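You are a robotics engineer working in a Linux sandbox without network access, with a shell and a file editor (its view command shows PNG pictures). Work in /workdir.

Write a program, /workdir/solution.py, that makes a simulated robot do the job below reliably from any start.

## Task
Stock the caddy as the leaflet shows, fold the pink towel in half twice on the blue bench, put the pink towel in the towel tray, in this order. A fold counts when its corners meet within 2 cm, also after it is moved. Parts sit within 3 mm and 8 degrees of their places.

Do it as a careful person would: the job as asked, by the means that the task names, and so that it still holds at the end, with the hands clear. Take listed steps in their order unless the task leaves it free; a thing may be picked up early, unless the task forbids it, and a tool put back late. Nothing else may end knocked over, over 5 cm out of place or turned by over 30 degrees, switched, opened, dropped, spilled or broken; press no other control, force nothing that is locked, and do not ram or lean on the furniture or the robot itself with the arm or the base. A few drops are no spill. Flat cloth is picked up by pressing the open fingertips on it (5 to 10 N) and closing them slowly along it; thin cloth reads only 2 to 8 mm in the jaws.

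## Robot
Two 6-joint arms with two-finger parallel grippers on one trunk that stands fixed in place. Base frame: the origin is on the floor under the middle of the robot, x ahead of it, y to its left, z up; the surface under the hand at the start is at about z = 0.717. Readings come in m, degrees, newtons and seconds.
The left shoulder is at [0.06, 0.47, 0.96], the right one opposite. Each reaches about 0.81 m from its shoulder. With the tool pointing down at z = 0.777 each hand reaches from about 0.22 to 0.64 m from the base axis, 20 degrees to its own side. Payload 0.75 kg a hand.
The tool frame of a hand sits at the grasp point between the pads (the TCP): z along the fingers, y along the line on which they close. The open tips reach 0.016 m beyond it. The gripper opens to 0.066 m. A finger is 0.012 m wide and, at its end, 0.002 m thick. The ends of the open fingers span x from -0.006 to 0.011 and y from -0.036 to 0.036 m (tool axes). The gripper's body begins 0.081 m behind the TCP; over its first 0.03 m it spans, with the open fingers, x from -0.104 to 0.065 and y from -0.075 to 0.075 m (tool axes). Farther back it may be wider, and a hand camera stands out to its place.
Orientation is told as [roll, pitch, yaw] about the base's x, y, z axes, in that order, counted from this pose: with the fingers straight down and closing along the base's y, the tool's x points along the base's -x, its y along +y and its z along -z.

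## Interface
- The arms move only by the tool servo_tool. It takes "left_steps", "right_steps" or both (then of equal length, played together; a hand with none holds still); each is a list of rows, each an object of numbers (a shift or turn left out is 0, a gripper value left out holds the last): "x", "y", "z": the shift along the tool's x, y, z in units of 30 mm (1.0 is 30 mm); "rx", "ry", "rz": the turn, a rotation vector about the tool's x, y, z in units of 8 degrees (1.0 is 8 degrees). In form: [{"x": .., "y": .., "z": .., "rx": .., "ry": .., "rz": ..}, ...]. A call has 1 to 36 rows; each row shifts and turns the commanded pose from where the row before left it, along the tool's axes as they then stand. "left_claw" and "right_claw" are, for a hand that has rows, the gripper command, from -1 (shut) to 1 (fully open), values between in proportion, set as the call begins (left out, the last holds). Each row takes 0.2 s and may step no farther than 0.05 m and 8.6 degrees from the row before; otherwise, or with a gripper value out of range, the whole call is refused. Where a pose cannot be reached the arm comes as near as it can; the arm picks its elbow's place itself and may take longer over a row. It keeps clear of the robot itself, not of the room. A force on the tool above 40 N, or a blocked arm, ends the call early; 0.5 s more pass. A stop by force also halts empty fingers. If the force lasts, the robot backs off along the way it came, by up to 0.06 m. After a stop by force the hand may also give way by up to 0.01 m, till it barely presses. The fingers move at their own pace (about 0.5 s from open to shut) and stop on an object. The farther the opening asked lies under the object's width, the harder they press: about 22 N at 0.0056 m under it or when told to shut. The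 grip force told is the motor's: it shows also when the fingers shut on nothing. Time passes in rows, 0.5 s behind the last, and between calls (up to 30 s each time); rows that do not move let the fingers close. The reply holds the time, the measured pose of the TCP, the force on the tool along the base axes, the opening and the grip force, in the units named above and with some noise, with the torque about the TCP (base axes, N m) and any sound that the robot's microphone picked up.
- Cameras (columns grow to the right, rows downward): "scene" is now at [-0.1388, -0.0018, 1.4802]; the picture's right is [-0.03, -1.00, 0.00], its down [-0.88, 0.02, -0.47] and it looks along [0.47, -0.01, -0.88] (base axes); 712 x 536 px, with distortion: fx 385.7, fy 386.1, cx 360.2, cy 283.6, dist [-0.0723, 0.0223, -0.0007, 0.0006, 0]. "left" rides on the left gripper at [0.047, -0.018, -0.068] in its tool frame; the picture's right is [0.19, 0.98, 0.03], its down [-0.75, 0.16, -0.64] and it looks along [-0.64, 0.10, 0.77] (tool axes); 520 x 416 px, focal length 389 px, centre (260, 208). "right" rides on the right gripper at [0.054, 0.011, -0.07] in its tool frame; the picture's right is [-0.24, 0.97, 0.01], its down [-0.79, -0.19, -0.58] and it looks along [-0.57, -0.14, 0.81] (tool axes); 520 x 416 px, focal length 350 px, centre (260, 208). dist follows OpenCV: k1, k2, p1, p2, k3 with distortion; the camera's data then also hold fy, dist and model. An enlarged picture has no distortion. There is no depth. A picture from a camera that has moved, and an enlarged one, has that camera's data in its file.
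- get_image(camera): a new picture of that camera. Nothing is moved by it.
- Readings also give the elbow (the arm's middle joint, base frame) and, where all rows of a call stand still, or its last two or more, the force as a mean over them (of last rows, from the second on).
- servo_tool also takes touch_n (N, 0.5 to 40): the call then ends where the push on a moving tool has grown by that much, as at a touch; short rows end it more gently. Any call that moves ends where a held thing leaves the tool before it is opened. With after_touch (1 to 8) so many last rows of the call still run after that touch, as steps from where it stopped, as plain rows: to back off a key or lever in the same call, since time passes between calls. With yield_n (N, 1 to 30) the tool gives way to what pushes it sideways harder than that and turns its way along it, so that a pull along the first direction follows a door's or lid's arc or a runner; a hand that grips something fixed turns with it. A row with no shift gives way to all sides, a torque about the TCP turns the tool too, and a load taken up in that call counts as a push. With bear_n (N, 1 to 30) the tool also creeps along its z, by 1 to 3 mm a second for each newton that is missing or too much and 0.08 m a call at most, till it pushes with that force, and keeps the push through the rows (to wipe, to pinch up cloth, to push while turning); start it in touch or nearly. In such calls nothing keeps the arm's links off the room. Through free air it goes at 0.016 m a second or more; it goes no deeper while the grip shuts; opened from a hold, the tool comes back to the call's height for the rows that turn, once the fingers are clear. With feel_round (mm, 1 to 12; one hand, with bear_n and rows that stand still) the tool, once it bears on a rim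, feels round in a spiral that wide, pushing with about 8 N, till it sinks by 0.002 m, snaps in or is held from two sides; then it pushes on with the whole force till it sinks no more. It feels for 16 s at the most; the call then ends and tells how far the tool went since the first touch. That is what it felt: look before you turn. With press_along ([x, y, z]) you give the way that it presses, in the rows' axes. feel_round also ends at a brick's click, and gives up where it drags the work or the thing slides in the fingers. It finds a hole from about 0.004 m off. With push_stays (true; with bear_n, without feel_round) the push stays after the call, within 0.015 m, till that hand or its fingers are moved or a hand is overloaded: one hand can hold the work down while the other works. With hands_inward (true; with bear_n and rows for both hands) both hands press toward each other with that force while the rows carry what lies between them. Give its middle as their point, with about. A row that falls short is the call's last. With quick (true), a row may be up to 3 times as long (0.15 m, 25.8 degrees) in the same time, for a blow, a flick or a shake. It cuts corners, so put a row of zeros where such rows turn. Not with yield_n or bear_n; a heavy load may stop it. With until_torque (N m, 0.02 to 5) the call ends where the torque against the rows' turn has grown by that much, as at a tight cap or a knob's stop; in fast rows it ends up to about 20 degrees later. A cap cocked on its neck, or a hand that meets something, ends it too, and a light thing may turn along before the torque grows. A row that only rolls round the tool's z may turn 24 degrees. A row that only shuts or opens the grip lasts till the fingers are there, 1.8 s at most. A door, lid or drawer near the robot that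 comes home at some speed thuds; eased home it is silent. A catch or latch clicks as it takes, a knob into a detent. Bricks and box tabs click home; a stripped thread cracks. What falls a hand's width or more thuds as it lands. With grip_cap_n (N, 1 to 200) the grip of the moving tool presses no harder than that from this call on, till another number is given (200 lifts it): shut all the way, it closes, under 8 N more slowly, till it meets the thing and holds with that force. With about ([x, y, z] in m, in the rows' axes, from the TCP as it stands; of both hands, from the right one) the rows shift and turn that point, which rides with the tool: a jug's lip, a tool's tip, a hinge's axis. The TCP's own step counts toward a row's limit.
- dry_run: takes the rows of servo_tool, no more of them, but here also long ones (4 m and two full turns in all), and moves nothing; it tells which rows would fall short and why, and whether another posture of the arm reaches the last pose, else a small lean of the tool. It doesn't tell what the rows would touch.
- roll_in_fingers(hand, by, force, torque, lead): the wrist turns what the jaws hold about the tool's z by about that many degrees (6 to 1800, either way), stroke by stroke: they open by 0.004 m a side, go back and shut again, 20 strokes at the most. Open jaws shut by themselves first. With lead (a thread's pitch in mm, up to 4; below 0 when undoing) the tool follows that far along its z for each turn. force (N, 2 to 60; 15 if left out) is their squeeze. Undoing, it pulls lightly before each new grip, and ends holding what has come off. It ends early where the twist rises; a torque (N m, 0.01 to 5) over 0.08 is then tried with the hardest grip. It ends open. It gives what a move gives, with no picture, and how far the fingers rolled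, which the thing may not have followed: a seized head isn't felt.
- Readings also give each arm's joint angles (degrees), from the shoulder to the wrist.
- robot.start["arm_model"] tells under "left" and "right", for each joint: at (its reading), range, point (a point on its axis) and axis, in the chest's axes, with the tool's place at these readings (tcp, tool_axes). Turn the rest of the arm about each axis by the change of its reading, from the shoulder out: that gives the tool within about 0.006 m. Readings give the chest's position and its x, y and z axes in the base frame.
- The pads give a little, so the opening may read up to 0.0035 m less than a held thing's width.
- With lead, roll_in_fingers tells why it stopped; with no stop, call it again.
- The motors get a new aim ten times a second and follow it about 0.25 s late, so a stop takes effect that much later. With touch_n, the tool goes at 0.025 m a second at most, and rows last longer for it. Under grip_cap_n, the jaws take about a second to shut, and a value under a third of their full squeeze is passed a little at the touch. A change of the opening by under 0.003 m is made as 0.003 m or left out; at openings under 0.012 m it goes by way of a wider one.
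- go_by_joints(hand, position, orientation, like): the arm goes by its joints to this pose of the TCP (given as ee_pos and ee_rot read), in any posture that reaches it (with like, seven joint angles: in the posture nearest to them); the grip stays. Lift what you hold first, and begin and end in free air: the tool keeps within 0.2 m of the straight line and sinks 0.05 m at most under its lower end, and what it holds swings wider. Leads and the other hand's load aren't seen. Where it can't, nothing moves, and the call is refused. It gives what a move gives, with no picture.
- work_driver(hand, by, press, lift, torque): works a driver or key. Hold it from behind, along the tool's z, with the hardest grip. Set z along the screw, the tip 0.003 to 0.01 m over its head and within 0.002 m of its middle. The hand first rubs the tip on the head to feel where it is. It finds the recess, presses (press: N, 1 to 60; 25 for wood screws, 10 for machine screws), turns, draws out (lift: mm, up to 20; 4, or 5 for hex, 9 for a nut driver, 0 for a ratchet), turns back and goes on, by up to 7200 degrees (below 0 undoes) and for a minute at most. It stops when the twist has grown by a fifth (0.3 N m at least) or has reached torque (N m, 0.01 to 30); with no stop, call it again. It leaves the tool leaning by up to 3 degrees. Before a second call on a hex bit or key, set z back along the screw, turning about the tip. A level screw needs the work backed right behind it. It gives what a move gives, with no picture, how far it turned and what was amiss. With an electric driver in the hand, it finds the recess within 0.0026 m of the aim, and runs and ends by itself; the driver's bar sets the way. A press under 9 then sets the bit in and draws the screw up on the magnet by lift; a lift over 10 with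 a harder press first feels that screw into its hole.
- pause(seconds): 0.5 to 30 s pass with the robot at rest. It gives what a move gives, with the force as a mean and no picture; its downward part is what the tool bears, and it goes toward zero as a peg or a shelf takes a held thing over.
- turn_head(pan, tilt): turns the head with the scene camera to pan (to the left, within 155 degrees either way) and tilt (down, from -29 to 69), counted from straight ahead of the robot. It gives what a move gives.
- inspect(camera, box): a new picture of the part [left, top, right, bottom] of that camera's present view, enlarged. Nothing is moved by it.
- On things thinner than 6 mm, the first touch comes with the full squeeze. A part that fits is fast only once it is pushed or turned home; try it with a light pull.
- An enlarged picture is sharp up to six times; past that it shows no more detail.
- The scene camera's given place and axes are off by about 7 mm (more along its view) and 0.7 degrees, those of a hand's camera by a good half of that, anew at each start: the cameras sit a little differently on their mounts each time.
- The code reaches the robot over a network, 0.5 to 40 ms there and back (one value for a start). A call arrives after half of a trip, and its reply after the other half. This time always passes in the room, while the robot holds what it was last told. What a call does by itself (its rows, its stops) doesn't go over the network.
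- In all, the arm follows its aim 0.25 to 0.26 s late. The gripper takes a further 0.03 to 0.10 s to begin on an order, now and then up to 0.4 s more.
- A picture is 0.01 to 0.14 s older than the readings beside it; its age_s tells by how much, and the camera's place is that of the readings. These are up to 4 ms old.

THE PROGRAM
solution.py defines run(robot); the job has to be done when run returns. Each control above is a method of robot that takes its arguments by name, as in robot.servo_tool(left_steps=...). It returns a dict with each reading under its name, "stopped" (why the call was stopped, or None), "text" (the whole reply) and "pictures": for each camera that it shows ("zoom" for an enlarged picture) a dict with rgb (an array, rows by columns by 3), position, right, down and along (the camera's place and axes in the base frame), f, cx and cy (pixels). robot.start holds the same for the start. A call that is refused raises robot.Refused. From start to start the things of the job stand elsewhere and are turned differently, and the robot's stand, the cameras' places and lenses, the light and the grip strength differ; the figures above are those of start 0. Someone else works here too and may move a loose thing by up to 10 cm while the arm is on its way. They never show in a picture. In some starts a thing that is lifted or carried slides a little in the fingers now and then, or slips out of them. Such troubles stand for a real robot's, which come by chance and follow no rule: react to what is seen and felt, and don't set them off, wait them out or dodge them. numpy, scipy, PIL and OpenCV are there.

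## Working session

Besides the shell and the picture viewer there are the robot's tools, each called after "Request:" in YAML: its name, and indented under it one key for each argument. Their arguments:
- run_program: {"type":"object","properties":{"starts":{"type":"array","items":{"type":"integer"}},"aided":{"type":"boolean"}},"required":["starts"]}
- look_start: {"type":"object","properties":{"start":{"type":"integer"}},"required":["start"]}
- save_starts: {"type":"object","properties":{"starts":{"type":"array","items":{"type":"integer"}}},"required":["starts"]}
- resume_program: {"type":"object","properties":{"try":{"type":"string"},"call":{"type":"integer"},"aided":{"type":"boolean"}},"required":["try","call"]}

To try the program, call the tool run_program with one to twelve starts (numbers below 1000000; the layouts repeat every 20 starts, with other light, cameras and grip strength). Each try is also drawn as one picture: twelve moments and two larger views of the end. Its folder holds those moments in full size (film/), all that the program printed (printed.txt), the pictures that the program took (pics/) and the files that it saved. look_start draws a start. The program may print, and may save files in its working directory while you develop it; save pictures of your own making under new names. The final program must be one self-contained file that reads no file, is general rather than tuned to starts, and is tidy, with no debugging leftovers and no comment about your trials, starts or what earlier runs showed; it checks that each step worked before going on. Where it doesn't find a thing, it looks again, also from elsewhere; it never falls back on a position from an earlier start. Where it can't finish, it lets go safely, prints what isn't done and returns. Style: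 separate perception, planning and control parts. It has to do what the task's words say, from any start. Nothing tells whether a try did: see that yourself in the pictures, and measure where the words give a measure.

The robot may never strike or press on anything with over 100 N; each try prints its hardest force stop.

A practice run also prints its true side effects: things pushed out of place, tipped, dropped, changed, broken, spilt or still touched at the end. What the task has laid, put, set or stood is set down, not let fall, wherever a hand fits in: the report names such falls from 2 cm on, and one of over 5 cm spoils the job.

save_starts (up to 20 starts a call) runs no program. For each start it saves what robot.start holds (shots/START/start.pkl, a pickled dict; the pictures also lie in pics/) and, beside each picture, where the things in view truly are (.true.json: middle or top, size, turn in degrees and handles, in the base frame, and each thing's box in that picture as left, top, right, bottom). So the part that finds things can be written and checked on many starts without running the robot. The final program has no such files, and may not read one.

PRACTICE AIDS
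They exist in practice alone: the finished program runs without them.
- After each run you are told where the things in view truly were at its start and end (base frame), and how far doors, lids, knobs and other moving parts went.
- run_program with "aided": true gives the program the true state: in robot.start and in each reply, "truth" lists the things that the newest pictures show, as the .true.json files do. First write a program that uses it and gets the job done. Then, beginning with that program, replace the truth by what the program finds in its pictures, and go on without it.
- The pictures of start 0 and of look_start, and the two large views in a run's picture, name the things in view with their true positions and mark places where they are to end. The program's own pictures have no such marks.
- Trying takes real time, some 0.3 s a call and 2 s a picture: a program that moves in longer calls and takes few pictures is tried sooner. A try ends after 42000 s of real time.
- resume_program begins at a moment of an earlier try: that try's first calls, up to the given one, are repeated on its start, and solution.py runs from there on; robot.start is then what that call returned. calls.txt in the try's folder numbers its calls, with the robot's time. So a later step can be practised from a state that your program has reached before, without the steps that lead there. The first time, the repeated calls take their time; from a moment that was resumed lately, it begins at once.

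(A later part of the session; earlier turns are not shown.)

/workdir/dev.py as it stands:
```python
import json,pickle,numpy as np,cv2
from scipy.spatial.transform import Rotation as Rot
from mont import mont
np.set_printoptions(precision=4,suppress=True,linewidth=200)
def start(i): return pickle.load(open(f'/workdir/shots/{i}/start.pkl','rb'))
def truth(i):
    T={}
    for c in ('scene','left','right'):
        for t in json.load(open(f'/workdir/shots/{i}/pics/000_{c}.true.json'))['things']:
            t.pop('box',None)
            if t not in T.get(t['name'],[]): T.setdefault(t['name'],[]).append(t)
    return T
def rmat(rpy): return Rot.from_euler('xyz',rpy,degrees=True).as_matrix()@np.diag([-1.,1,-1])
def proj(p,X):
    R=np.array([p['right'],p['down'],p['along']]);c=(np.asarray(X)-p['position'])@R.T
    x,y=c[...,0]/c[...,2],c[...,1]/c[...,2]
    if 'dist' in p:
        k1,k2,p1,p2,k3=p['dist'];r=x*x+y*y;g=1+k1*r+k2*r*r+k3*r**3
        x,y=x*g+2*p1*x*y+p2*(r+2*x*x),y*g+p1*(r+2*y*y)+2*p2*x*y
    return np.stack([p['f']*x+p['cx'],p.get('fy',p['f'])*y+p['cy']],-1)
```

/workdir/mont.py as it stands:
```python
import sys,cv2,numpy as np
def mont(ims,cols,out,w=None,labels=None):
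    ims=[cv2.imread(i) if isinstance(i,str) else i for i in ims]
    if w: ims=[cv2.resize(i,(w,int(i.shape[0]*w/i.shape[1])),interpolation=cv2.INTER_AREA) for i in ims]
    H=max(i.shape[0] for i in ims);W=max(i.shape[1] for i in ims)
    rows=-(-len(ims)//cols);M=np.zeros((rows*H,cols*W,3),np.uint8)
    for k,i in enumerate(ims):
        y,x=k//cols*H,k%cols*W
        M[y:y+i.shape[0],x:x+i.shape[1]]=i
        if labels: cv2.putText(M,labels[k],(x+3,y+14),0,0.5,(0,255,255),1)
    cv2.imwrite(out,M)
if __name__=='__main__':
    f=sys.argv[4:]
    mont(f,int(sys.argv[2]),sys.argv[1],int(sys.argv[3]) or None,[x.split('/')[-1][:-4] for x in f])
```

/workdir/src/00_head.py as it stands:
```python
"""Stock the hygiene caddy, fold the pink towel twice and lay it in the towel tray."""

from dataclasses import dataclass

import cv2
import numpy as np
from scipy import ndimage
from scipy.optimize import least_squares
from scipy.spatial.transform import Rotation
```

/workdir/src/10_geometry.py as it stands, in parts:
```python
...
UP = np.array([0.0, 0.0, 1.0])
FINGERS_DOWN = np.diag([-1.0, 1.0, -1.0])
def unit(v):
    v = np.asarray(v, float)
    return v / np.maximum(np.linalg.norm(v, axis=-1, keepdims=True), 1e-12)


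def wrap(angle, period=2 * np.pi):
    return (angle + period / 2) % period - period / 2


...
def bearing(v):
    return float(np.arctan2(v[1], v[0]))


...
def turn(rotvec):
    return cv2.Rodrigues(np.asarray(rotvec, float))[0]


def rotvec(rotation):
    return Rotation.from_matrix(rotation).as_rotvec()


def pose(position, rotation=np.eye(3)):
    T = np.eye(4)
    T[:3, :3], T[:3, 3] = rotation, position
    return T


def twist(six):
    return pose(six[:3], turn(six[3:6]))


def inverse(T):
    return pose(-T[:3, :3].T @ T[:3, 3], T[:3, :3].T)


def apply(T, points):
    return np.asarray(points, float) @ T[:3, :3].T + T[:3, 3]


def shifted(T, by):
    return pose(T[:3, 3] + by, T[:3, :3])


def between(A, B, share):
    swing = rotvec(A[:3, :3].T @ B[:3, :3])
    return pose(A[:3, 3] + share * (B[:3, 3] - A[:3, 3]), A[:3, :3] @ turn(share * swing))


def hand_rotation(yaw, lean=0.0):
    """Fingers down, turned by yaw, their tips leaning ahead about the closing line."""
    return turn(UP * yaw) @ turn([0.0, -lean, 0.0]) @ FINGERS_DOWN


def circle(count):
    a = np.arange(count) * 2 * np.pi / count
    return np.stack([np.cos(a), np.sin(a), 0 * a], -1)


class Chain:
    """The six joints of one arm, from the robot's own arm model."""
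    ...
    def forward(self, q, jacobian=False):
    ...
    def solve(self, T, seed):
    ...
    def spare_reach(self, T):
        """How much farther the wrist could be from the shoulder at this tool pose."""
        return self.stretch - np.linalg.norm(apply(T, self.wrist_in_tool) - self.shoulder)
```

```bash
cd /workdir; python3 - <<'E'
s=open('src/10_geometry.py').read()
a=s.index('def between');b=s.index('def hand_rotation')
s=s[:a]+'''def yaw_of(T):
    """The turn of a hand about the vertical, read from its closing line."""
    return float(np.arctan2(-T[0, 1], T[1, 1]))


def between(A, B, share):
    """A hand pose on the way from A to B; the wrist never turns through the back."""
    yaw_a, yaw_b = yaw_of(A), yaw_of(B)
    tilt_a, tilt_b = turn(-UP * yaw_a) @ A[:3, :3], turn(-UP * yaw_b) @ B[:3, :3]
    tilt = tilt_a @ turn(share * rotvec(tilt_a.T @ tilt_b))
    return pose(A[:3, 3] + share * (B[:3, 3] - A[:3, 3]),
                turn(UP * (yaw_a + share * (yaw_b - yaw_a))) @ tilt)


'''+s[b:]
s+='''class Body:
    """An arm as it truly is: its chain, its joints' offsets and its camera's mount."""

    def __init__(self, chain, told_mount):
        self.chain = chain
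        self.told_mount = told_mount
        self.errors = np.zeros(12)
        self.finger_edges = None

    def mount(self, errors=None):
        return self.told_mount @ twist((self.errors if errors is None else errors)[6:])

    def tool(self, joints, errors=None):
        return self.chain.forward(joints + (self.errors if errors is None else errors)[:6])

    def joints_for(self, T, seed):
        return self.chain.solve(T, seed + self.errors[:6]) - self.errors[:6]

    def reaches(self, T, spare=0.02):
        if self.chain.spare_reach(T) < spare:
            return False
        q = self.joints_for(between(self.chain.tool, T, 0.5), self.chain.home)
        q = self.joints_for(T, q)
        inside = np.minimum(q - self.chain.limits[:, 0], self.chain.limits[:, 1] - q)
        return inside.min() > np.radians(3) and np.linalg.norm(self.tool(q) - T) < 1e-3


def finger_corners(opening, side):
    """Corners of one wedge-shaped finger's hull, in the tool frame."""
    corners = []
    for back, x_low, x_high, inner, outer in FINGER_SECTIONS:
        corners += [[x, side * (opening / 2 + y), TIP[2] - back]
                    for x in (x_low, x_high) for y in (inner, outer)]
    return np.array(corners)


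'''
open('src/10_geometry.py','w').write(s)
E
cat > src/05_models.py <<'E'
# ======================================================================
# Shapes of the gripper and of the things (metres; the caddy and its
# parts share one scale, which is measured at each start)
# ======================================================================

# The point midway between the fingertips' ends, in the tool frame.
TIP = np.array([0.0033, 0.0, 0.0163])
# Sections of a finger: distance behind its end, x from and to, y from and to beyond the opening.
FINGER_SECTIONS = ((0.0, -0.0016, 0.0083, 0.0, 0.0018),
                   (0.041, -0.0160, 0.0240, 0.004, 0.0200),
                   (0.058, -0.0230, 0.0330, 0.006, 0.0260),
                   (0.070, -0.0270, 0.0330, 0.007, 0.0270))
# Edges of a finger's outline as its camera sees it, with the finger on their one side.
FINGER_OUTLINE = (((0.0143, 0.0151, -0.0137), (0.0083, 0.00174, 0.0163)),
                  ((0.0083, -0.0001, 0.0163), (-0.0016, -0.0001, 0.0163)),
                  ((-0.0016, -0.0001, 0.0163), (-0.01213, 0.00284, -0.0137)))
FULL_OPENING = 0.066

# Hue and its tolerance, in degrees.
HUES = {"blue": (220, 22), "green": (142, 28), "red": (2, 13), "yellow": (51, 13),
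        "orange": (27, 11), "purple": (268, 24)}

# The caddy's frame: the middle of its top, x from its front to its back, y to its left.
CADDY_SIZE = np.array([0.120, 0.230, 0.024])
# Rings round the holes: colour, x, y, radius.
RINGS = (("blue", 0.02381, 0.07878, 0.02806), ("green", 0.02742, 0.01459, 0.02306),
         ("red", 0.02994, -0.03959, 0.01756), ("yellow", 0.03037, -0.08676, 0.01405),
         ("orange", -0.03505, 0.04113, 0.01557), ("orange", -0.03468, 0.00097, 0.01557),
         ("purple", -0.03229, -0.04218, 0.01907), ("purple", -0.03187, -0.08835, 0.01907))
RING_CENTRES = np.array([[x, y, 0.0] for _, x, y, _ in RINGS])

# Roughly the bench's height, as the task tells it; only a first guess for the search.
TOLD_BENCH_HEIGHT = 0.717


E
cat > src/20_view.py <<'E'
# ======================================================================
# Perception: pictures
# ======================================================================

def told_camera(picture):
    axes = np.array([picture["right"], picture["down"], picture["along"]]).T
    return pose(picture["position"], Rotation.from_matrix(axes).as_matrix())


def sample(image, pixels):
    """Bilinear values of an image at a two-dimensional array of pixels; zero outside."""
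    pixels = np.clip(pixels, -1e4, 1e4).astype(np.float32)
    return cv2.remap(image, pixels[..., 0], pixels[..., 1], cv2.INTER_LINEAR)


def to_hsv(rgb):
    return cv2.cvtColor(np.asarray(rgb, np.float32) / 255, cv2.COLOR_RGB2HSV)


def hue_match(hsv, hue, tolerance):
    return np.exp(-(wrap(hsv[..., 0] - hue, 360) / tolerance) ** 4)


def plane_grid(frame, half_x, half_y, cell):
    """Points of a level grid round a frame's origin; rows run along its x."""
    x, y = np.meshgrid(np.arange(-half_x, half_x + cell / 2, cell),
                       np.arange(-half_y, half_y + cell / 2, cell), indexing="ij")
    return apply(frame, np.stack([x, y, 0 * x], -1))


def peaks(score, spacing, least, count):
    found = np.argwhere((score == ndimage.maximum_filter(score, spacing)) & (score > least))
    return [tuple(p) for p in found[np.argsort(-score[tuple(found.T)])[:count]]]


def summit(rows, columns):
    """Where, between its samples, each row has the peak that lies at the given column."""
    r, c = np.arange(len(rows)), np.clip(columns, 1, rows.shape[1] - 2)
    bend = np.minimum(rows[r, c - 1] - 2 * rows[r, c] + rows[r, c + 1], -1e-9)
    return c + np.clip(0.5 * (rows[r, c - 1] - rows[r, c + 1]) / bend, -1, 1)


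class View:
    """A picture of a hand's camera, placed by the present calibration of its arm."""

    def __init__(self, picture, body, joints, opening, balance):
        self.rgb = np.asarray(picture["rgb"], np.float32) * np.asarray(balance, np.float32)
        self.focal = picture["f"]
        self.centre = np.array([picture["cx"], picture["cy"]]) - 0.5
        self.body, self.opening = body, opening
        self.joints = body.chain.solve(told_camera(picture) @ inverse(body.told_mount), joints)
        self.hsv = to_hsv(cv2.GaussianBlur(self.rgb, (0, 0), 0.7))
        self.tool = body.tool(self.joints)
        self.camera = self.tool @ body.mount()
        self.clear = self._beside_fingers()

    def _beside_fingers(self):
        """One where the picture shows the room, zero where it shows the own fingers."""
        covered = np.zeros(self.rgb.shape[:2], np.uint8)
        for side in (-1, 1):
            self.paint(covered, apply(self.tool, finger_corners(self.opening, side)))
        clear = 1 - cv2.dilate(covered, np.ones((7, 7), np.uint8)).astype(np.float32)
        clear[[0, -1]], clear[:, [0, -1]] = 0, 0
        return clear

    def project(self, points, camera=None):
        local = apply(inverse(self.camera if camera is None else camera), points)
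        return local[..., :2] / np.maximum(local[..., 2:], 1e-3) * self.focal + self.centre

    def on_level(self, pixels, height):
        """Where the rays of these pixels meet a level plane."""
        local = (np.asarray(pixels, float) - self.centre) / self.focal
        rays = np.concatenate([local, np.ones_like(local[..., :1])], -1) @ self.camera[:3, :3].T
        eye = self.camera[:3, 3]
        return eye + rays * (height - eye[2]) / np.minimum(rays[..., 2:], -1e-3)

    def paint(self, mask, points):
        """Fills the outline of a convex solid into a mask."""
        pixels = np.round(np.clip(self.project(points), -2e4, 2e4)).astype(np.int32)
        cv2.fillConvexPoly(mask, cv2.convexHull(pixels), 1)

    def across(self, points, tangents, camera=None):
        """The pixels of points on an edge, and the edge's normals in the picture."""
        pixels = self.project(points, camera)
        along = unit(self.project(points + 1e-4 * tangents, camera) - pixels)
        return pixels, along[:, ::-1] * [-1, 1]


E
cat > src/22_calib.py <<'E'
# ======================================================================
# Perception: the caddy, and the arms' calibration
# ======================================================================

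@dataclass
class Caddy:
    frame: np.ndarray
    scale: float

    @property
    def top(self):
        return self.frame[2, 3]

    @property
    def board_height(self):
        return self.top - CADDY_SIZE[2] * self.scale

    def point(self, local):
        return apply(self.frame, np.asarray(local) * self.scale)


def ring_strength(hsv, colour):
    return hue_match(hsv, HUES[colour][0], 1.2 * HUES[colour][1]) * hsv[..., 1] * hsv[..., 2]


def ring_candidates(view, grid, cell, scale):
    """For each ring of the caddy, the likeliest places on a level grid, as complex numbers."""
    hsv = to_hsv(sample(view.rgb, view.project(grid)))
    steps = np.arange(-22, 23) * cell
    distance = np.hypot(*np.meshgrid(steps, steps))
    found = []
    for colour, _, _, radius in RINGS:
        band = np.exp(-((distance - radius * scale) / 0.003) ** 2)
        hole = 1.0 * (distance < 0.7 * radius * scale)
        around = np.exp(-((distance - radius * scale - 0.007) / 0.002) ** 2)
        template = band / band.sum() - 0.7 * hole / hole.sum() - 0.4 * around / around.sum()
        score = cv2.filter2D(ring_strength(hsv, colour), -1, template)
        found.append([complex(*grid[p][:2]) for p in peaks(score, 9, 0.008, 5)])
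    return found


def match_rings(candidates, scale):
    """The largest set of candidates that lie to each other as the caddy's rings do."""
    model = (RING_CENTRES[:, 0] + 1j * RING_CENTRES[:, 1]) * scale
    best, best_score = {}, 0.0
    for i, j in combinations(range(len(RINGS)), 2):
        for a, b in product(candidates[i], candidates[j]):
            factor = (a - b) / (model[i] - model[j])
            if not 0.75 < abs(factor) < 1.3:
                continue
            matched, score = {}, 0.0
            for n, places in enumerate(candidates):
                misses = [abs(a + factor * (model[n] - model[i]) - p) for p in places]
                if misses and min(misses) < 0.012:
                    matched[n] = places[int(np.argmin(misses))]
                    score += 1 - min(misses) / 0.024
            if score > best_score:
                best, best_score = matched, score
    return best


def trace_rings(view, camera, scale, span):
    """Points on the rings (caddy frame), the pixels they show at, and the normals there.

    The camera is given in the caddy's frame; span is the search width in millimetres."""
    outward, steps = circle(40), np.arange(-span - 3, span + 3.01, 0.2)
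    aisle = np.array([[[-0.006, y, 0.0] for y in np.linspace(-0.05, 0.05, 20)]]) * scale
    slate = unit(np.median(sample(view.rgb, view.project(aisle, camera))[0], 0) + 1)
    traced, r = [], np.arange(len(outward))
    for colour, x, y, radius in RINGS:
        points = ([x, y, 0.0] + radius * outward) * scale
        pixels, normals = view.across(points, np.cross(UP, outward), camera)
        per_mm = np.abs(((view.project(points + 1e-3 * outward, camera) - pixels) * normals).sum(1))
        lines = pixels[:, None] + (normals * per_mm[:, None])[:, None] * steps[:, None]
        rgb = sample(view.rgb, lines)
        strength = ring_strength(to_hsv(rgb), colour)
        strong = strength.max(1) >= 0.5 * strength.max()
        paint = np.median(rgb[r, strength.argmax(1)][strong], 0)
        contrast = paint - (paint @ slate) * slate
        share = rgb @ (contrast / (contrast @ contrast + 1e-6))
        ridge = ndimage.gaussian_filter1d(share, 5, axis=1)
        at = ridge[:, 15:-15].argmax(1) + 15
        good = ((ridge[r, at] > 0.45) & (strength[r, at] > 0.06)
                & (np.abs(share[r, at - 14]) < 0.4) & (np.abs(share[r, at + 14]) < 0.4)
                & (rgb.max(2).min(1) > 0))
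        offset = (steps[0] + 0.2 * summit(ridge, at)) * per_mm
        traced.append((points[good], (pixels + normals * offset[:, None])[good], normals[good]))
    return [np.concatenate(part) for part in zip(*traced)]


def find_caddy(view, height, scale=1.0):
    """The caddy as this one view places it, or None."""
    ahead = view.on_level(view.centre * [1.0, 0.7], height)
    matched = match_rings(ring_candidates(view, plane_grid(pose(ahead), 0.36, 0.36, 0.002),
                                          0.002, scale), scale)
    if len(matched) < 4:
        return None
    model = RING_CENTRES[list(matched)] * scale
    places = np.array(list(matched.values()))
    flat = model[:, 0] + 1j * model[:, 1]
    rotation = turn(UP * np.angle(np.vdot(flat - flat.mean(), places - places.mean())))
    seen = np.stack([places.real, places.imag, np.full(len(places), height)], -1)
    camera = inverse(pose(seen.mean(0) - rotation @ model.mean(0), rotation)) @ view.camera
    pixels = view.project(seen)
    camera = camera @ twist(least_squares(
        lambda z: np.r_[(view.project(model, camera @ twist(z)) - pixels).ravel() / 2,
                        z[:3] / 0.03, z[3:] / 0.08], np.zeros(6), loss="soft_l1").x)
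    for span in (6, 3, 2):
        points, pixels, normals = trace_rings(view, camera, scale, span)
        if len(points) < 70:
            return None
        fit = least_squares(
            lambda z: ((view.project(points, camera @ twist(z)) - pixels) * normals).sum(1),
            np.zeros(6), loss="cauchy", f_scale=0.5)
        camera = camera @ twist(fit.x)
    if np.sum(np.abs(fit.fun) < 0.4) < 110:
        return None
    return Caddy(view.camera @ inverse(camera), scale)


def levelled(caddy):
    return Caddy(pose(caddy.frame[:3, 3], turn(UP * bearing(caddy.frame[:3, 0]))), caddy.scale)


def trace_fingers(views):
    """Points on the open fingers' outline (tool frame), their pixels and the normals there.

    The fingers are what stays dark in all of these views."""
    view = views[0]
    light = np.sort([v.rgb.max(2) for v in views], 0)[-2:].mean(0)
    points, tangents = [], []
    for side, (a, b) in product((-1, 1), FINGER_OUTLINE):
        a, b = ((np.array(p) + [0, view.opening / 2, 0]) * [1, side, 1] for p in (a, b))
        points.append(a + np.linspace(0.12, 0.88, 14)[:, None] * (b - a))
        tangents.append(np.tile(side * unit(b - a), (14, 1)))
    points, tangents = np.concatenate(points), np.concatenate(tangents)
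    change = np.zeros(6)
    for span in (45, 24, 12, 6, 3):
        pixels, normals = view.across(points, tangents, view.body.told_mount @ twist(change))
        steps = np.arange(-span, span + 0.01, 0.25)
        values = sample(light, pixels[:, None] + normals[:, None] * steps[:, None])
        if span > 6:
            values = np.minimum(values, 0.7 * np.percentile(light, 70))
        rise = ndimage.gaussian_filter1d(values, 4, axis=1, order=1)
        rise[ndimage.minimum_filter1d(values, 25, axis=1) == 0] = 0
        good = rise.max(1) > 1.0
        pixels = pixels + normals * (steps[0] + 0.25 * summit(rise, rise.argmax(1)))[:, None]
        edges = points[good], pixels[good], normals[good]
        change = least_squares(
            lambda z: np.r_[finger_misfit(view, edges, view.body.told_mount @ twist(z)),
                            z / MOUNT_SPREAD * span / 6],
            change, loss="cauchy", f_scale=span / 6, x_scale=MOUNT_SPREAD).x
    return edges


def finger_misfit(view, edges, mount):
    points, pixels, normals = edges
    return ((view.project(points, mount) - pixels) * normals).sum(1)


def calibrate(body, views, sightings, landmarks, spread):
    """Fits an arm's joint offsets and camera mount, together with the landmarks it saw.

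    sightings: (view, landmark numbers, pixels, their uncertainty). landmarks(z) gives the
    landmarks' places for unknowns z, which are expected within spread of zero. Returns z
    and the typical miss, in units of the uncertainty."""
    edges = trace_fingers(views)
    prior = np.r_[JOINT_SPREAD, MOUNT_SPREAD, spread]

    def misses(z):
        mount, places = body.mount(z[:12]), landmarks(z[12:])
        return np.concatenate([
            (view.project(places[which], body.tool(view.joints, z[:12]) @ mount) - pixels).ravel()
            / noise for view, which, pixels, noise in sightings])

    z = np.r_[body.errors, np.zeros(len(spread))]
    for loss in ("soft_l1", "cauchy"):
        z = least_squares(
            lambda z: np.r_[misses(z), finger_misfit(views[0], edges, body.mount(z[:12])) / 0.4,
                            z / prior], z, loss=loss, f_scale=3.0, x_scale=prior).x
    body.errors = z[:12]
    return z[12:], float(np.median(np.abs(misses(z))))


def calibrate_on_caddy(body, views, found):
    """Calibrates an arm on views of the caddy; found pairs views with their own finding."""
    guess = levelled(found[0][1])

    def caddy_for(z):
        return Caddy(guess.frame @ pose(z[:3], turn(UP * z[3])), guess.scale * (1 + z[4]))

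    sightings = [(view, slice(None), view.project(caddy.point(RING_CENTRES)), 0.6)
                 for view, caddy in found]
    z, miss = calibrate(body, views, sightings, lambda z: caddy_for(z).point(RING_CENTRES),
                        [0.1, 0.1, 0.05, 0.3, 0.08])
    return caddy_for(z), miss


E
python3 - <<'E'
s=open('/workdir/src/05_models.py').read()
s=s.replace('''FULL_OPENING = 0.066
''','''FULL_OPENING = 0.066
# How far the joints' readings and a camera's told mount may be off.
JOINT_SPREAD = np.radians([1.0, 0.5, 0.5, 4.0, 1.5, 3.0])
MOUNT_SPREAD = np.array([0.004, 0.004, 0.005, 0.007, 0.007, 0.007])
''');open('/workdir/src/05_models.py','w').write(s)
s=open('/workdir/src/00_head.py').read().replace('import dataclass\n','import dataclass\nfrom itertools import combinations, product\n');open('/workdir/src/00_head.py','w').write(s)
s=open('/workdir/src/10_geometry.py').read().replace('        self.finger_edges = None\n','');open('/workdir/src/10_geometry.py','w').write(s)
E
cat > src/40_control.py <<'E'
# ======================================================================
# Control
# ======================================================================

# Friction: a joint trails its command by PLAY; the shoulder also hangs by DROOP.
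PLAY = np.radians([0.2, 0.5, 0.3, 0.1, 0.1, 0.1])
DROOP = np.radians([0.0, -0.35, 0.0, 0.0, 0.0, 0.0])
MOST_ROWS = 36


class Failure(Exception):
    """A step of the job could not be done."""


class Arm:
    """One arm. Poses given to it and by it are true ones, as far as it is calibrated."""

    def __init__(self, rig, side):
        self.rig, self.side = rig, side
        start = rig.robot.start
        chest = pose(start["chest position"],
                     Rotation.from_matrix(np.array(start["chest axes"]).T).as_matrix())
        self.body = Body(Chain(start["arm_model"][side], chest),
                         inverse(self.reading()) @ told_camera(start["pictures"][side]))
        self.command = self.reading()
        self.command_known = True
        self.trim = np.zeros(6)
        self.balance = np.ones(3)

    def read(self, name):
        return self.rig.state[f"{self.side}_{name}"]

    def reading(self):
        rotation = Rotation.from_euler("xyz", self.read("ee_rot"), degrees=True).as_matrix()
        return pose(self.read("ee_pos"), rotation @ FINGERS_DOWN)

    def joints(self):
        chain = self.body.chain
        return chain.solve(self.reading(), np.radians(self.read("joint angles"))[chain.used])

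    def where(self):
        return self.body.tool(self.joints())

    def aim(self):
        """The pose that the hand was last sent to."""
        return self.body.tool(self.body.chain.solve(self.command, self.joints()) - self.trim)

    def opening(self):
        return self.read("finger_gap")

    def view_of(self, picture):
        return View(picture, self.body, self.joints(), self.opening(), self.balance)

    def look(self):
        return self.view_of(self.rig.robot.get_image(camera=self.side)["pictures"][self.side])

    def commands_for(self, path):
        """Commanded poses that take the hand along a path, leading each joint by its play."""
        q = self.body.joints_for(self.aim(), self.joints())
        commands = []
        for T in path:
            before, q = q, self.body.joints_for(T, q)
            lead = DROOP + PLAY * np.sign(q - before) - self.trim
            self.trim = self.trim + lead * np.minimum(np.abs(q - before) / np.radians(1.0), 1)
            commands.append(self.body.chain.forward(q + self.trim))
        return commands

    def move(self, *stops, speed=0.17, rest=0, opening=None, **options):
        """Goes through the stops in straight lines; False if the move was cut short."""
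        path = trace_path([self.aim(), *stops], speed)
        return self.rig.play({self: self.commands_for(path + path[-1:] * rest)},
                             {self: opening}, **options)

    def grip(self, opening, rest=2, **options):
        return self.rig.play({self: [self.command] * rest}, {self: opening}, **options)

    def nudge(self, target, point):
        """One correction toward the target; what counts most is where a point of the tool is."""
        q = self.joints()
        now, J = self.body.chain.forward(q + self.body.errors[:6], True)
        J[:3] += np.cross(J[3:].T, now[:3, :3] @ point).T
        error = np.r_[apply(target, point) - apply(now, point),
                      rotvec(target[:3, :3] @ now[:3, :3].T)]
        weights = 1 / np.array([0.0003, 0.0003, 0.0008, 0.008, 0.008, 0.006])
        effort = np.diag(1 / np.radians([0.5, 0.3, 0.4, 0.15, 0.2, 1.0]))
        change = np.linalg.lstsq(np.vstack([J * weights[:, None], effort]),
                                 np.r_[error * weights, np.zeros(6)], rcond=None)[0]
        commanded = self.body.chain.solve(self.command, q) + 0.8 * change
        self.trim = commanded - self.body.joints_for(target, q)
        return self.rig.play({self: [self.body.chain.forward(commanded)] * 2}, {})

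    def miss(self, target, point):
        """How far a point of the tool is beside its target, and how far above it."""
        error = apply(self.where(), point) - apply(target, point)
        return float(np.hypot(*error[:2])), float(error[2])

    def settle(self, target, point=TIP, beside=0.0006, above=0.002, tries=10):
        for _ in range(tries):
            side, height = self.miss(target, point)
            if side < beside and abs(height) < above:
                return True
            if max(side, abs(height)) > 0.02 or not self.nudge(target, point):
                break
        return False


def trace_path(stops, speed):
    """Poses, one for each row, along straight lines through the stops."""
    path = []
    for A, B in zip(stops, stops[1:]):
        swing = 4 * np.linalg.norm(rotvec(A[:3, :3].T @ between(A, B, 0.25)[:3, :3]))
        rows = max(np.linalg.norm(B[:3, 3] - A[:3, 3]) / (0.2 * speed), swing / np.radians(6.5), 1)
        rows = int(np.ceil(rows))
        path += [between(A, B, (k + 1) / rows) for k in range(rows)]
    return path


def row_between(A, B):
    step = inverse(A) @ B
    values = np.r_[step[:3, 3] / 0.03, np.degrees(rotvec(step[:3, :3])) / 8]
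    return dict(zip(("x", "y", "z", "rx", "ry", "rz"), map(float, values)))


def rows_needed(A, B):
    step = inverse(A) @ B
    return int(max(np.linalg.norm(step[:3, 3]) / 0.048,
                   np.linalg.norm(rotvec(step[:3, :3])) / np.radians(8.3))) + 1


class Rig:
    """The robot with both arms and its newest readings."""

    def __init__(self, robot):
        self.robot, self.state = robot, robot.start
        self.left, self.right = Arm(self, "left"), Arm(self, "right")

    def play(self, commands, openings, **options):
        """Plays equally long lists of commanded poses; False if that was cut short."""
        arms = list(commands)
        steps, last = [], [arm.command for arm in arms]
        for poses in zip(*commands.values()):
            count = max(rows_needed(A, B) for A, B in zip(last, poses))
            steps += [[between(A, B, (k + 1) / count) for A, B in zip(last, poses)]
                      for k in range(count)]
            last = poses
        return all(self._call(arms, steps[first:first + MOST_ROWS], openings, options)
                   for first in range(0, len(steps), MOST_ROWS))

    def _call(self, arms, steps, openings, options):
        call = dict(options)
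        for arm, poses in zip(arms, zip(*steps)):
            call[f"{arm.side}_steps"] = [row_between(A, B)
                                         for A, B in zip((arm.command, *poses), poses)]
            if openings.get(arm) is not None:
                share = np.clip(openings[arm] / FULL_OPENING, 0, 1)
                call[f"{arm.side}_claw"] = float(2 * share - 1)
        self.state = self.robot.servo_tool(**call)
        whole = not self.state["stopped"] and "out of reach" not in self.state["text"]
        for arm, last in zip(arms, steps[-1]):
            arm.command = last
            if not whole:
                arm.command, arm.trim = arm.reading(), np.zeros(6)
        return whole


E
cat > src/30_plan.py <<'E'
# ======================================================================
# Planning: where to look from
# ======================================================================

def viewpoint(body, target, distance, yaw, lean, roll=0.0):
    """The hand pose (angles in degrees) whose camera sees the target between the fingertips."""
    rotation = hand_rotation(*np.radians([yaw, lean])) @ turn([np.radians(roll), 0.0, 0.0])
    eye = body.mount()[:3, 3]
    return pose(target - rotation @ (eye + distance * unit(TIP - eye)), rotation)


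def parking_pose(body):
    """High beside the own shoulder, clear of the work and of the other arm."""
    shoulder = body.chain.shoulder
    return pose(shoulder + [0.25, 0.06 * np.sign(shoulder[1]), 0.06], hand_rotation(0.0))


E
cat > src/50_task.py <<'E'
# ======================================================================
# The job
# ======================================================================

# Distance, yaw, lean and roll of the looks at the caddy that calibrate the left arm.
CALIBRATION_LOOKS = ((0.40, 0, 10, 0), (0.30, -70, 0, 0), (0.27, -40, -18, 0), (0.30, 0, -8, -18),
                     (0.24, 0, 0, 0), (0.27, 80, -8, 0), (0.33, 35, 10, 10))


def search_caddy(arm):
    """A first view that shows the caddy, and the caddy as it is seen there."""
    height = TOLD_BENCH_HEIGHT + 0.03
    view = arm.view_of(arm.rig.robot.start["pictures"][arm.side])
    lookouts = [pose([0.33, y, 1.05], hand_rotation(0.0, np.radians(lean)))
                for lean in (-5, -30) for y in (0.32, 0.15, 0.5, 0.0)]
    while True:
        caddy = find_caddy(view, height)
        if caddy:
            return view, caddy
        if not lookouts:
            raise Failure("the caddy was not found")
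        arm.move(lookouts.pop(0), rest=4)
        view = arm.look()


def measure_caddy(arm):
    """Finds the caddy and calibrates the arm on its rings."""
    view, caddy = search_caddy(arm)
    views, found = [view], [(view, caddy)]
    height = TOLD_BENCH_HEIGHT + 0.03
    middle = view.on_level(view.project(caddy.frame[:3, 3]), height)
    for farther in (0.0, 0.03):
        for distance, *angles in CALIBRATION_LOOKS:
            T = viewpoint(arm.body, middle, distance + farther, *angles)
            T[2, 3] = max(T[2, 3], height + 0.12)
            while arm.body.chain.spare_reach(T) < 0.03:
                T = shifted(T, 0.01 * unit(arm.body.chain.shoulder - T[:3, 3]))
            arm.move(T, rest=5)
            views.append(arm.look())
            seen = find_caddy(views[-1], height)
            if seen:
                found.append((views[-1], seen))
        if len(found) >= 6:
            caddy, miss = calibrate_on_caddy(arm.body, views, found)
            note("calib", len(found), miss, np.degrees(arm.body.errors[:6]), arm.body.errors[6:], caddy)
            if miss < 1.0:
                return caddy, views
    raise Failure("the caddy could not be measured")


E
cat > devhook.py <<'E'

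# ---- development hooks (not part of the final program)
import pickle, time, traceback
np.set_printoptions(precision=4, suppress=True, linewidth=220)
_OUT = []
_SPY = []
def note(*a):
    s = _SPY[0] if _SPY else None
    _OUT.append((f"[{len(s.calls)} {s.t:.0f}s] " if s else "") + " ".join(str(np.round(x, 4)) if isinstance(x, (float, np.floating, tuple)) else str(x) for x in a).replace("\n", " "))
class Spy:
    def __init__(self, robot):
        self.r = robot; self.start = robot.start; self.Refused = robot.Refused; self.calls = []; self.t = 0; self.truth = robot.start.get("truth")
    def __getattr__(self, name):
        def call(**k):
            r = getattr(self.r, name)(**k)
            self.calls.append((name, k, r)); self.t = r.get("t", self.t); self.truth = r.get("truth") or self.truth
            if r.get("stopped") or "out of reach" in r["text"] or "sound" in r["text"]:
                note("!!", r.get("stopped"), {a: r[a] for a in r if "reach" in a or "sound" in a})
            return r
        return call
def true(name):
    return [t for t in (_SPY[0].truth or []) if t["name"] == name] if _SPY else []
_run = run
def run(robot):
    spy = Spy(robot); _SPY[:] = [spy]; del _OUT[:]; t0 = time.time(); c0 = time.process_time()
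    try:
        _run(spy)
    except Exception:
        note(traceback.format_exc().replace("\n", " // ")); print(traceback.format_exc()[-600:])
    note("wall", time.time() - t0, "cpu", time.process_time() - c0)
    open("out.txt", "w").write("\n".join(_OUT) + "\n")
    pickle.dump(dict(start=robot.start, calls=spy.calls, keep=KEEP), open("log.pkl", "wb"))
KEEP = {}
E
cat > build.sh <<'E'
#!/bin/bash
# usage: build.sh [extra experiment file]
cd /workdir; cat src/*.py $1 devhook.py > solution.py; python3 -m py_compile solution.py
E
cat > lib.py <<'E'
import glob
def note(*a): print(*a)
def true(n): return []
KEEP={}
for _f in sorted(glob.glob('/workdir/src/*.py')): exec(compile(open(_f).read(),_f,'exec'))
from dev import start,truth,rmat,mont,pickle,json
class FakeRobot:
    def __init__(s,st): s.start=st
def bgr(v): return np.clip(v.rgb,0,255).astype(np.uint8)[:,:,::-1].copy()
def load(d,balance=True):
    """rig, list of views (with .call, .truth, .side) of a logged run"""
    L=pickle.load(open(d+'/log.pkl','rb'));rig=Rig(FakeRobot(L['start']));K=L['keep'];V=[]
    for a in(rig.left,rig.right):
        if a.side in K: a.body.errors=K[a.side]
        if balance and a.side+'_balance' in K: a.balance=K[a.side+'_balance']
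    for i,(name,k,r) in enumerate(L['calls']):
        if 'left_ee_pos' in r: rig.state=r
        if name in('get_image','inspect') and k['camera']!='scene':
            v=getattr(rig,k['camera']).view_of(list(r['pictures'].values())[0]);v.call=i+1;v.truth=r.get('truth');v.side=k['camera'];V.append(v)
    return rig,V,(Caddy(*K['caddy']) if 'caddy' in K else None),L
E
cat > ex1.py <<'E'
def run(robot):
    rig=Rig(robot);arm=rig.left
    rig.right.move(parking_pose(rig.right.body))
    caddy,views=measure_caddy(arm);KEEP['left']=arm.body.errors;KEEP['caddy']=(caddy.frame,caddy.scale)
    yaw=np.degrees(bearing(caddy.frame[:3,0]))
    for x,y,d,a,l,r in((-.17,0.0,.40,0,-22,0),(-.23,.06,.33,0,-25,-10),(-.23,-.06,.33,0,-25,10),(-.14,0,.34,-40,0,0)):
        arm.move(viewpoint(arm.body,apply(caddy.frame,[x,y,0]),d,yaw+a,l,r),rest=5);arm.look()
    for n in('mouthwash beaker','polish tub','brushing timer','microbrush tube','varnish bottle','floss dispenser','mixing pot'):
        t=[t for t in robot.start['truth'] if t['name']==n][0];p=np.r_[t['centre'][:2],caddy.board_height+.10]
        R=hand_rotation(0,0);T=pose(p-R@TIP-[.035,0,0],R)
        arm.move(shifted(T,UP*.03),T,rest=2);m=[arm.miss(T,TIP)]
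        for i in range(6): arm.nudge(T,TIP);m.append(arm.miss(T,TIP))
        note((np.array(m).T*1e3).round(1));v=arm.look()
        if robot.start['left_ee_pos'][0]==0.3377:
            arm.move(viewpoint(arm.body,np.array(t['centre']),.32,-80 if t['centre'][1]>.33 else 50,20),rest=5);v=arm.look()
            u=v.project(t['centre']);robot.inspect(camera='left',box=[int(u[0]-60),int(u[1]-48),int(u[0]+60),int(u[1]+48)])
E
./build.sh ex1.py; python3 - <<'E'
from lib import *
import time
for i in range(20):
    rig=Rig(FakeRobot(start(i)));v=rig.left.view_of(rig.robot.start['pictures']['left']);t=time.time()
    c=find_caddy(v,.747);print(i,c and c.frame[:3,3].round(3),round(time.time()-t,2),end=' | ')
E
```

```text
0 [0.542 0.35  0.741] 0.29 | 1 [0.523 0.336 0.752] 0.2 | 2 [0.566 0.275 0.736] 0.23 | 3 [0.533 0.262 0.763] 0.2 | 4 [0.572 0.253 0.75 ] 0.31 | 5 [0.564 0.32  0.761] 0.21 | 6 [0.566 0.259 0.739] 0.23 | 7 [0.55  0.351 0.763] 0.19 | 8 [0.52  0.411 0.767] 0.24 | 9 [0.585 0.438 0.723] 0.27 | 10 [0.559 0.374 0.735] 0.27 | 11 [0.619 0.36  0.748] 0.21 | 12 [0.549 0.282 0.772] 0.25 | 13 [0.511 0.259 0.77 ] 0.21 | 14 [0.548 0.346 0.796] 0.28 | 15 [0.598 0.314 0.748] 0.2 | 16 [0.564 0.298 0.754] 0.33 | 17 [0.567 0.329 0.747] 0.2 | 18 None 0.18 | 19 None 0.22 | bash: ./build.sh: Permission denied
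```

Request:
run_program:
  starts: [0,14,18,10]
  aided: true

```text
start 0: the program ran to its end; ended at 176 s after 157 calls; force stops 0; side effects: none; picture: runs/007_start0/film.png
truly, at the start (base frame, m): mouthwash beaker middle [0.434, 0.26, 0.76], turned -88.0 degrees; polish tub middle [0.4, 0.427, 0.746], turned 99.0 degrees; brushing timer middle [0.434, 0.386, 0.76], turned 143.0 degrees; microbrush tube middle [0.345, 0.469, 0.757], turned -87.0 degrees; mixing pot middle [0.302, 0.408, 0.743], turned -8.0 degrees; mixing pot middle [0.276, 0.317, 0.743], turned 96.0 degrees; varnish bottle middle [0.354, 0.378, 0.755], turned -130.0 degrees; varnish bottle middle [0.366, 0.258, 0.755], turned -88.0 degrees; floss dispenser middle [0.32, 0.334, 0.748], turned 26.0 degrees; pink towel middle [0.467, 0.018, 0.72], its own corners [[0.307, 0.171, 0.72], [0.315, -0.131, 0.721], [0.619, -0.129, 0.72], [0.611, 0.174, 0.72]], 100% lying open; blue bench top [0.592, 0.018, 0.717], turned -88.0 degrees; towel tray top [0.433, -0.288, 0.721], turned -81.0 degrees; hygiene set-up board middle [0.435, 0.347, 0.721], turned -88.0 degrees; hygiene caddy middle [0.541, 0.351, 0.737], turned -88.0 degrees; towel tray middle [0.433, -0.288, 0.728], turned -81.0 degrees
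truly, at the end (base frame, m): mouthwash beaker middle [0.434, 0.26, 0.76], turned -88.0 degrees; polish tub middle [0.4, 0.427, 0.746], turned 99.0 degrees; brushing timer middle [0.434, 0.386, 0.76], turned 143.0 degrees; microbrush tube middle [0.345, 0.469, 0.757], turned -87.0 degrees; mixing pot middle [0.302, 0.408, 0.743], turned -8.0 degrees; mixing pot middle [0.276, 0.317, 0.743], turned 96.0 degrees; varnish bottle middle [0.354, 0.378, 0.755], turned -130.0 degrees; varnish bottle middle [0.366, 0.258, 0.755], turned -88.0 degrees; floss dispenser middle [0.32, 0.334, 0.748], turned 26.0 degrees; pink towel middle [0.467, 0.018, 0.72], its own corners [[0.307, 0.171, 0.72], [0.315, -0.131, 0.721], [0.619, -0.129, 0.72], [0.611, 0.174, 0.72]], 100% lying open; blue bench top [0.592, 0.018, 0.717], turned -88.0 degrees; towel tray top [0.433, -0.288, 0.721], turned -81.0 degrees; hygiene caddy middle [0.541, 0.351, 0.737], turned -88.0 degrees; hygiene set-up board middle [0.435, 0.347, 0.721], turned -88.0 degrees; caddy leaflet middle [0.775, 0.05, 0.85], turned -94.0 degrees; towel tray middle [0.433, -0.288, 0.728], turned -81.0 degrees

start 14: the program ran to its end; ended at 177 s after 157 calls; force stops 0; side effects: none; picture: runs/007_start14/film.png
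truly, at the start (base frame, m): mouthwash beaker middle [0.45, 0.255, 0.766], turned -83.0 degrees; polish tub middle [0.443, 0.421, 0.75], turned -3.0 degrees; brushing timer middle [0.421, 0.363, 0.765], turned 175.0 degrees; microbrush tube middle [0.369, 0.429, 0.762], turned 104.0 degrees; mixing pot middle [0.297, 0.424, 0.747], turned 100.0 degrees; mixing pot middle [0.335, 0.224, 0.747], turned 64.0 degrees; varnish bottle middle [0.344, 0.329, 0.76], turned 165.0 degrees; varnish bottle middle [0.377, 0.246, 0.76], turned -83.0 degrees; floss dispenser middle [0.288, 0.287, 0.752], turned 54.0 degrees; pink towel middle [0.505, 0.011, 0.722], its own corners [[0.332, 0.15, 0.722], [0.366, -0.151, 0.723], [0.668, -0.124, 0.722], [0.635, 0.177, 0.722]], 100% lying open; blue bench top [0.629, 0.02, 0.719], turned -83.0 degrees; towel tray top [0.567, -0.314, 0.723], turned -80.0 degrees; hygiene set-up board middle [0.446, 0.336, 0.723], turned -83.0 degrees; hygiene caddy middle [0.561, 0.349, 0.74], turned -83.0 degrees; towel tray middle [0.567, -0.314, 0.728], turned -80.0 degrees
truly, at the end (base frame, m): mouthwash beaker middle [0.45, 0.255, 0.766], turned -83.0 degrees; polish tub middle [0.443, 0.421, 0.75], turned -3.0 degrees; brushing timer middle [0.421, 0.363, 0.765], turned 175.0 degrees; microbrush tube middle [0.369, 0.429, 0.762], turned 104.0 degrees; mixing pot middle [0.297, 0.424, 0.747], turned 100.0 degrees; mixing pot middle [0.335, 0.224, 0.747], turned 64.0 degrees; varnish bottle middle [0.344, 0.329, 0.76], turned 165.0 degrees; varnish bottle middle [0.377, 0.246, 0.76], turned -83.0 degrees; floss dispenser middle [0.288, 0.287, 0.752], turned 54.0 degrees; pink towel middle [0.505, 0.011, 0.722], its own corners [[0.332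, 0.15, 0.722], [0.366, -0.151, 0.723], [0.668, -0.124, 0.722], [0.635, 0.177, 0.722]], 100% lying open; blue bench top [0.629, 0.02, 0.719], turned -83.0 degrees; towel tray top [0.567, -0.314, 0.723], turned -80.0 degrees; hygiene caddy middle [0.561, 0.349, 0.74], turned -83.0 degrees; hygiene set-up board middle [0.446, 0.336, 0.723], turned -83.0 degrees; caddy leaflet middle [0.8, 0.022, 0.848], turned -84.0 degrees; towel tray middle [0.567, -0.314, 0.728], turned -80.0 degrees

start 18: the program ran to its end; ended at 173 s after 157 calls; force stops 0; side effects: none; picture: runs/007_start18/film.png
truly, at the start (base frame, m): mouthwash beaker middle [0.498, 0.259, 0.757], turned -96.0 degrees; polish tub middle [0.508, 0.4, 0.743], turned 95.0 degrees; brushing timer middle [0.521, 0.332, 0.756], turned 154.0 degrees; microbrush tube middle [0.403, 0.347, 0.754], turned 105.0 degrees; mixing pot middle [0.38, 0.434, 0.74], turned 142.0 degrees; mixing pot middle [0.34, 0.307, 0.74], turned 101.0 degrees; varnish bottle middle [0.456, 0.41, 0.752], turned 54.0 degrees; varnish bottle middle [0.423, 0.268, 0.752], turned -96.0 degrees; floss dispenser middle [0.345, 0.367, 0.745], turned 125.0 degrees; pink towel middle [0.496, 0.004, 0.718], its own corners [[0.359, 0.179, 0.718], [0.323, -0.122, 0.719], [0.624, -0.163, 0.718], [0.66, 0.137, 0.718]], 100% lying open; blue bench top [0.619, -0.014, 0.715], turned -96.0 degrees; hygiene set-up board middle [0.511, 0.335, 0.719], turned -96.0 degrees; hygiene caddy middle [0.628, 0.322, 0.735], turned -96.0 degrees; towel tray middle [0.465, -0.328, 0.726], turned -84.0 degrees
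truly, at the end (base frame, m): mouthwash beaker middle [0.498, 0.259, 0.757], turned -96.0 degrees; polish tub middle [0.508, 0.4, 0.743], turned 95.0 degrees; brushing timer middle [0.521, 0.332, 0.756], turned 154.0 degrees; microbrush tube middle [0.403, 0.347, 0.754], turned 105.0 degrees; mixing pot middle [0.38, 0.434, 0.74], turned 142.0 degrees; mixing pot middle [0.34, 0.307, 0.74], turned 101.0 degrees; varnish bottle middle [0.456, 0.41, 0.752], turned 54.0 degrees; varnish bottle middle [0.423, 0.268, 0.752], turned -96.0 degrees; floss dispenser middle [0.345, 0.367, 0.745], turned 125.0 degrees; pink towel middle [0.496, 0.004, 0.718], its own corners [[0.359, 0.179, 0.718], [0.323, -0.122, 0.719], [0.624, -0.163, 0.718], [0.66, 0.137, 0.718]], 100% lying open; blue bench top [0.619, -0.014, 0.715], turned -96.0 degrees; hygiene set-up board middle [0.511, 0.335, 0.719], turned -96.0 degrees; hygiene caddy middle [0.628, 0.322, 0.735], turned -96.0 degrees; caddy leaflet middle [0.838, 0.037, 0.84], turned -96.0 degrees; towel tray middle [0.465, -0.328, 0.726], turned -84.0 degrees

start 10: the program ran to its end; ended at 172 s after 157 calls; force stops 0; side effects: none; picture: runs/007_start10/film.png
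truly, at the start (base frame, m): mouthwash beaker middle [0.432, 0.282, 0.764], turned -89.0 degrees; polish tub middle [0.447, 0.37, 0.75], turned 130.0 degrees; brushing timer middle [0.362, 0.453, 0.763], turned 148.0 degrees; microbrush tube middle [0.357, 0.41, 0.76], turned -146.0 degrees; mixing pot middle [0.256, 0.431, 0.747], turned 135.0 degrees; mixing pot middle [0.288, 0.289, 0.747], turned 65.0 degrees; varnish bottle middle [0.322, 0.364, 0.758], turned 122.0 degrees; varnish bottle middle [0.281, 0.329, 0.758], turned -166.0 degrees; floss dispenser middle [0.391, 0.444, 0.751], turned -107.0 degrees; pink towel middle [0.462, 0.03, 0.724], its own corners [[0.304, 0.185, 0.724], [0.308, -0.117, 0.726], [0.611, -0.12, 0.724], [0.608, 0.183, 0.724]], 100% lying open; blue bench top [0.587, 0.027, 0.721], turned -89.0 degrees; hygiene set-up board middle [0.435, 0.359, 0.725], turned -89.0 degrees; hygiene caddy middle [0.548, 0.362, 0.741], turned -89.0 degrees
truly, at the end (base frame, m): mouthwash beaker middle [0.432, 0.282, 0.764], turned -89.0 degrees; polish tub middle [0.447, 0.37, 0.75], turned 130.0 degrees; brushing timer middle [0.362, 0.453, 0.763], turned 148.0 degrees; microbrush tube middle [0.357, 0.41, 0.76], turned -146.0 degrees; mixing pot middle [0.256, 0.431, 0.747], turned 135.0 degrees; mixing pot middle [0.288, 0.289, 0.747], turned 65.0 degrees; varnish bottle middle [0.322, 0.364, 0.758], turned 122.0 degrees; varnish bottle middle [0.281, 0.329, 0.758], turned -166.0 degrees; floss dispenser middle [0.391, 0.444, 0.751], turned -107.0 degrees; pink towel middle [0.462, 0.03, 0.724], its own corners [[0.304, 0.185, 0.724], [0.308, -0.117, 0.726], [0.611, -0.12, 0.724], [0.608, 0.183, 0.724]], 100% lying open; blue bench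 top [0.587, 0.027, 0.721], turned -89.0 degrees; hygiene caddy middle [0.548, 0.362, 0.741], turned -89.0 degrees; hygiene set-up board middle [0.435, 0.359, 0.725], turned -89.0 degrees; caddy leaflet middle [0.786, 0.137, 0.858], turned -86.0 degrees
```

```bash
cd /workdir; cat runs/007*/out.txt | cut -c1-400
```

```text
cat: 'runs/007*/out.txt': No such file or directory
```

```bash
cd /workdir; chmod +x build.sh; ./build.sh ex1.py && wc -l solution.py
```

```text
780 solution.py
```

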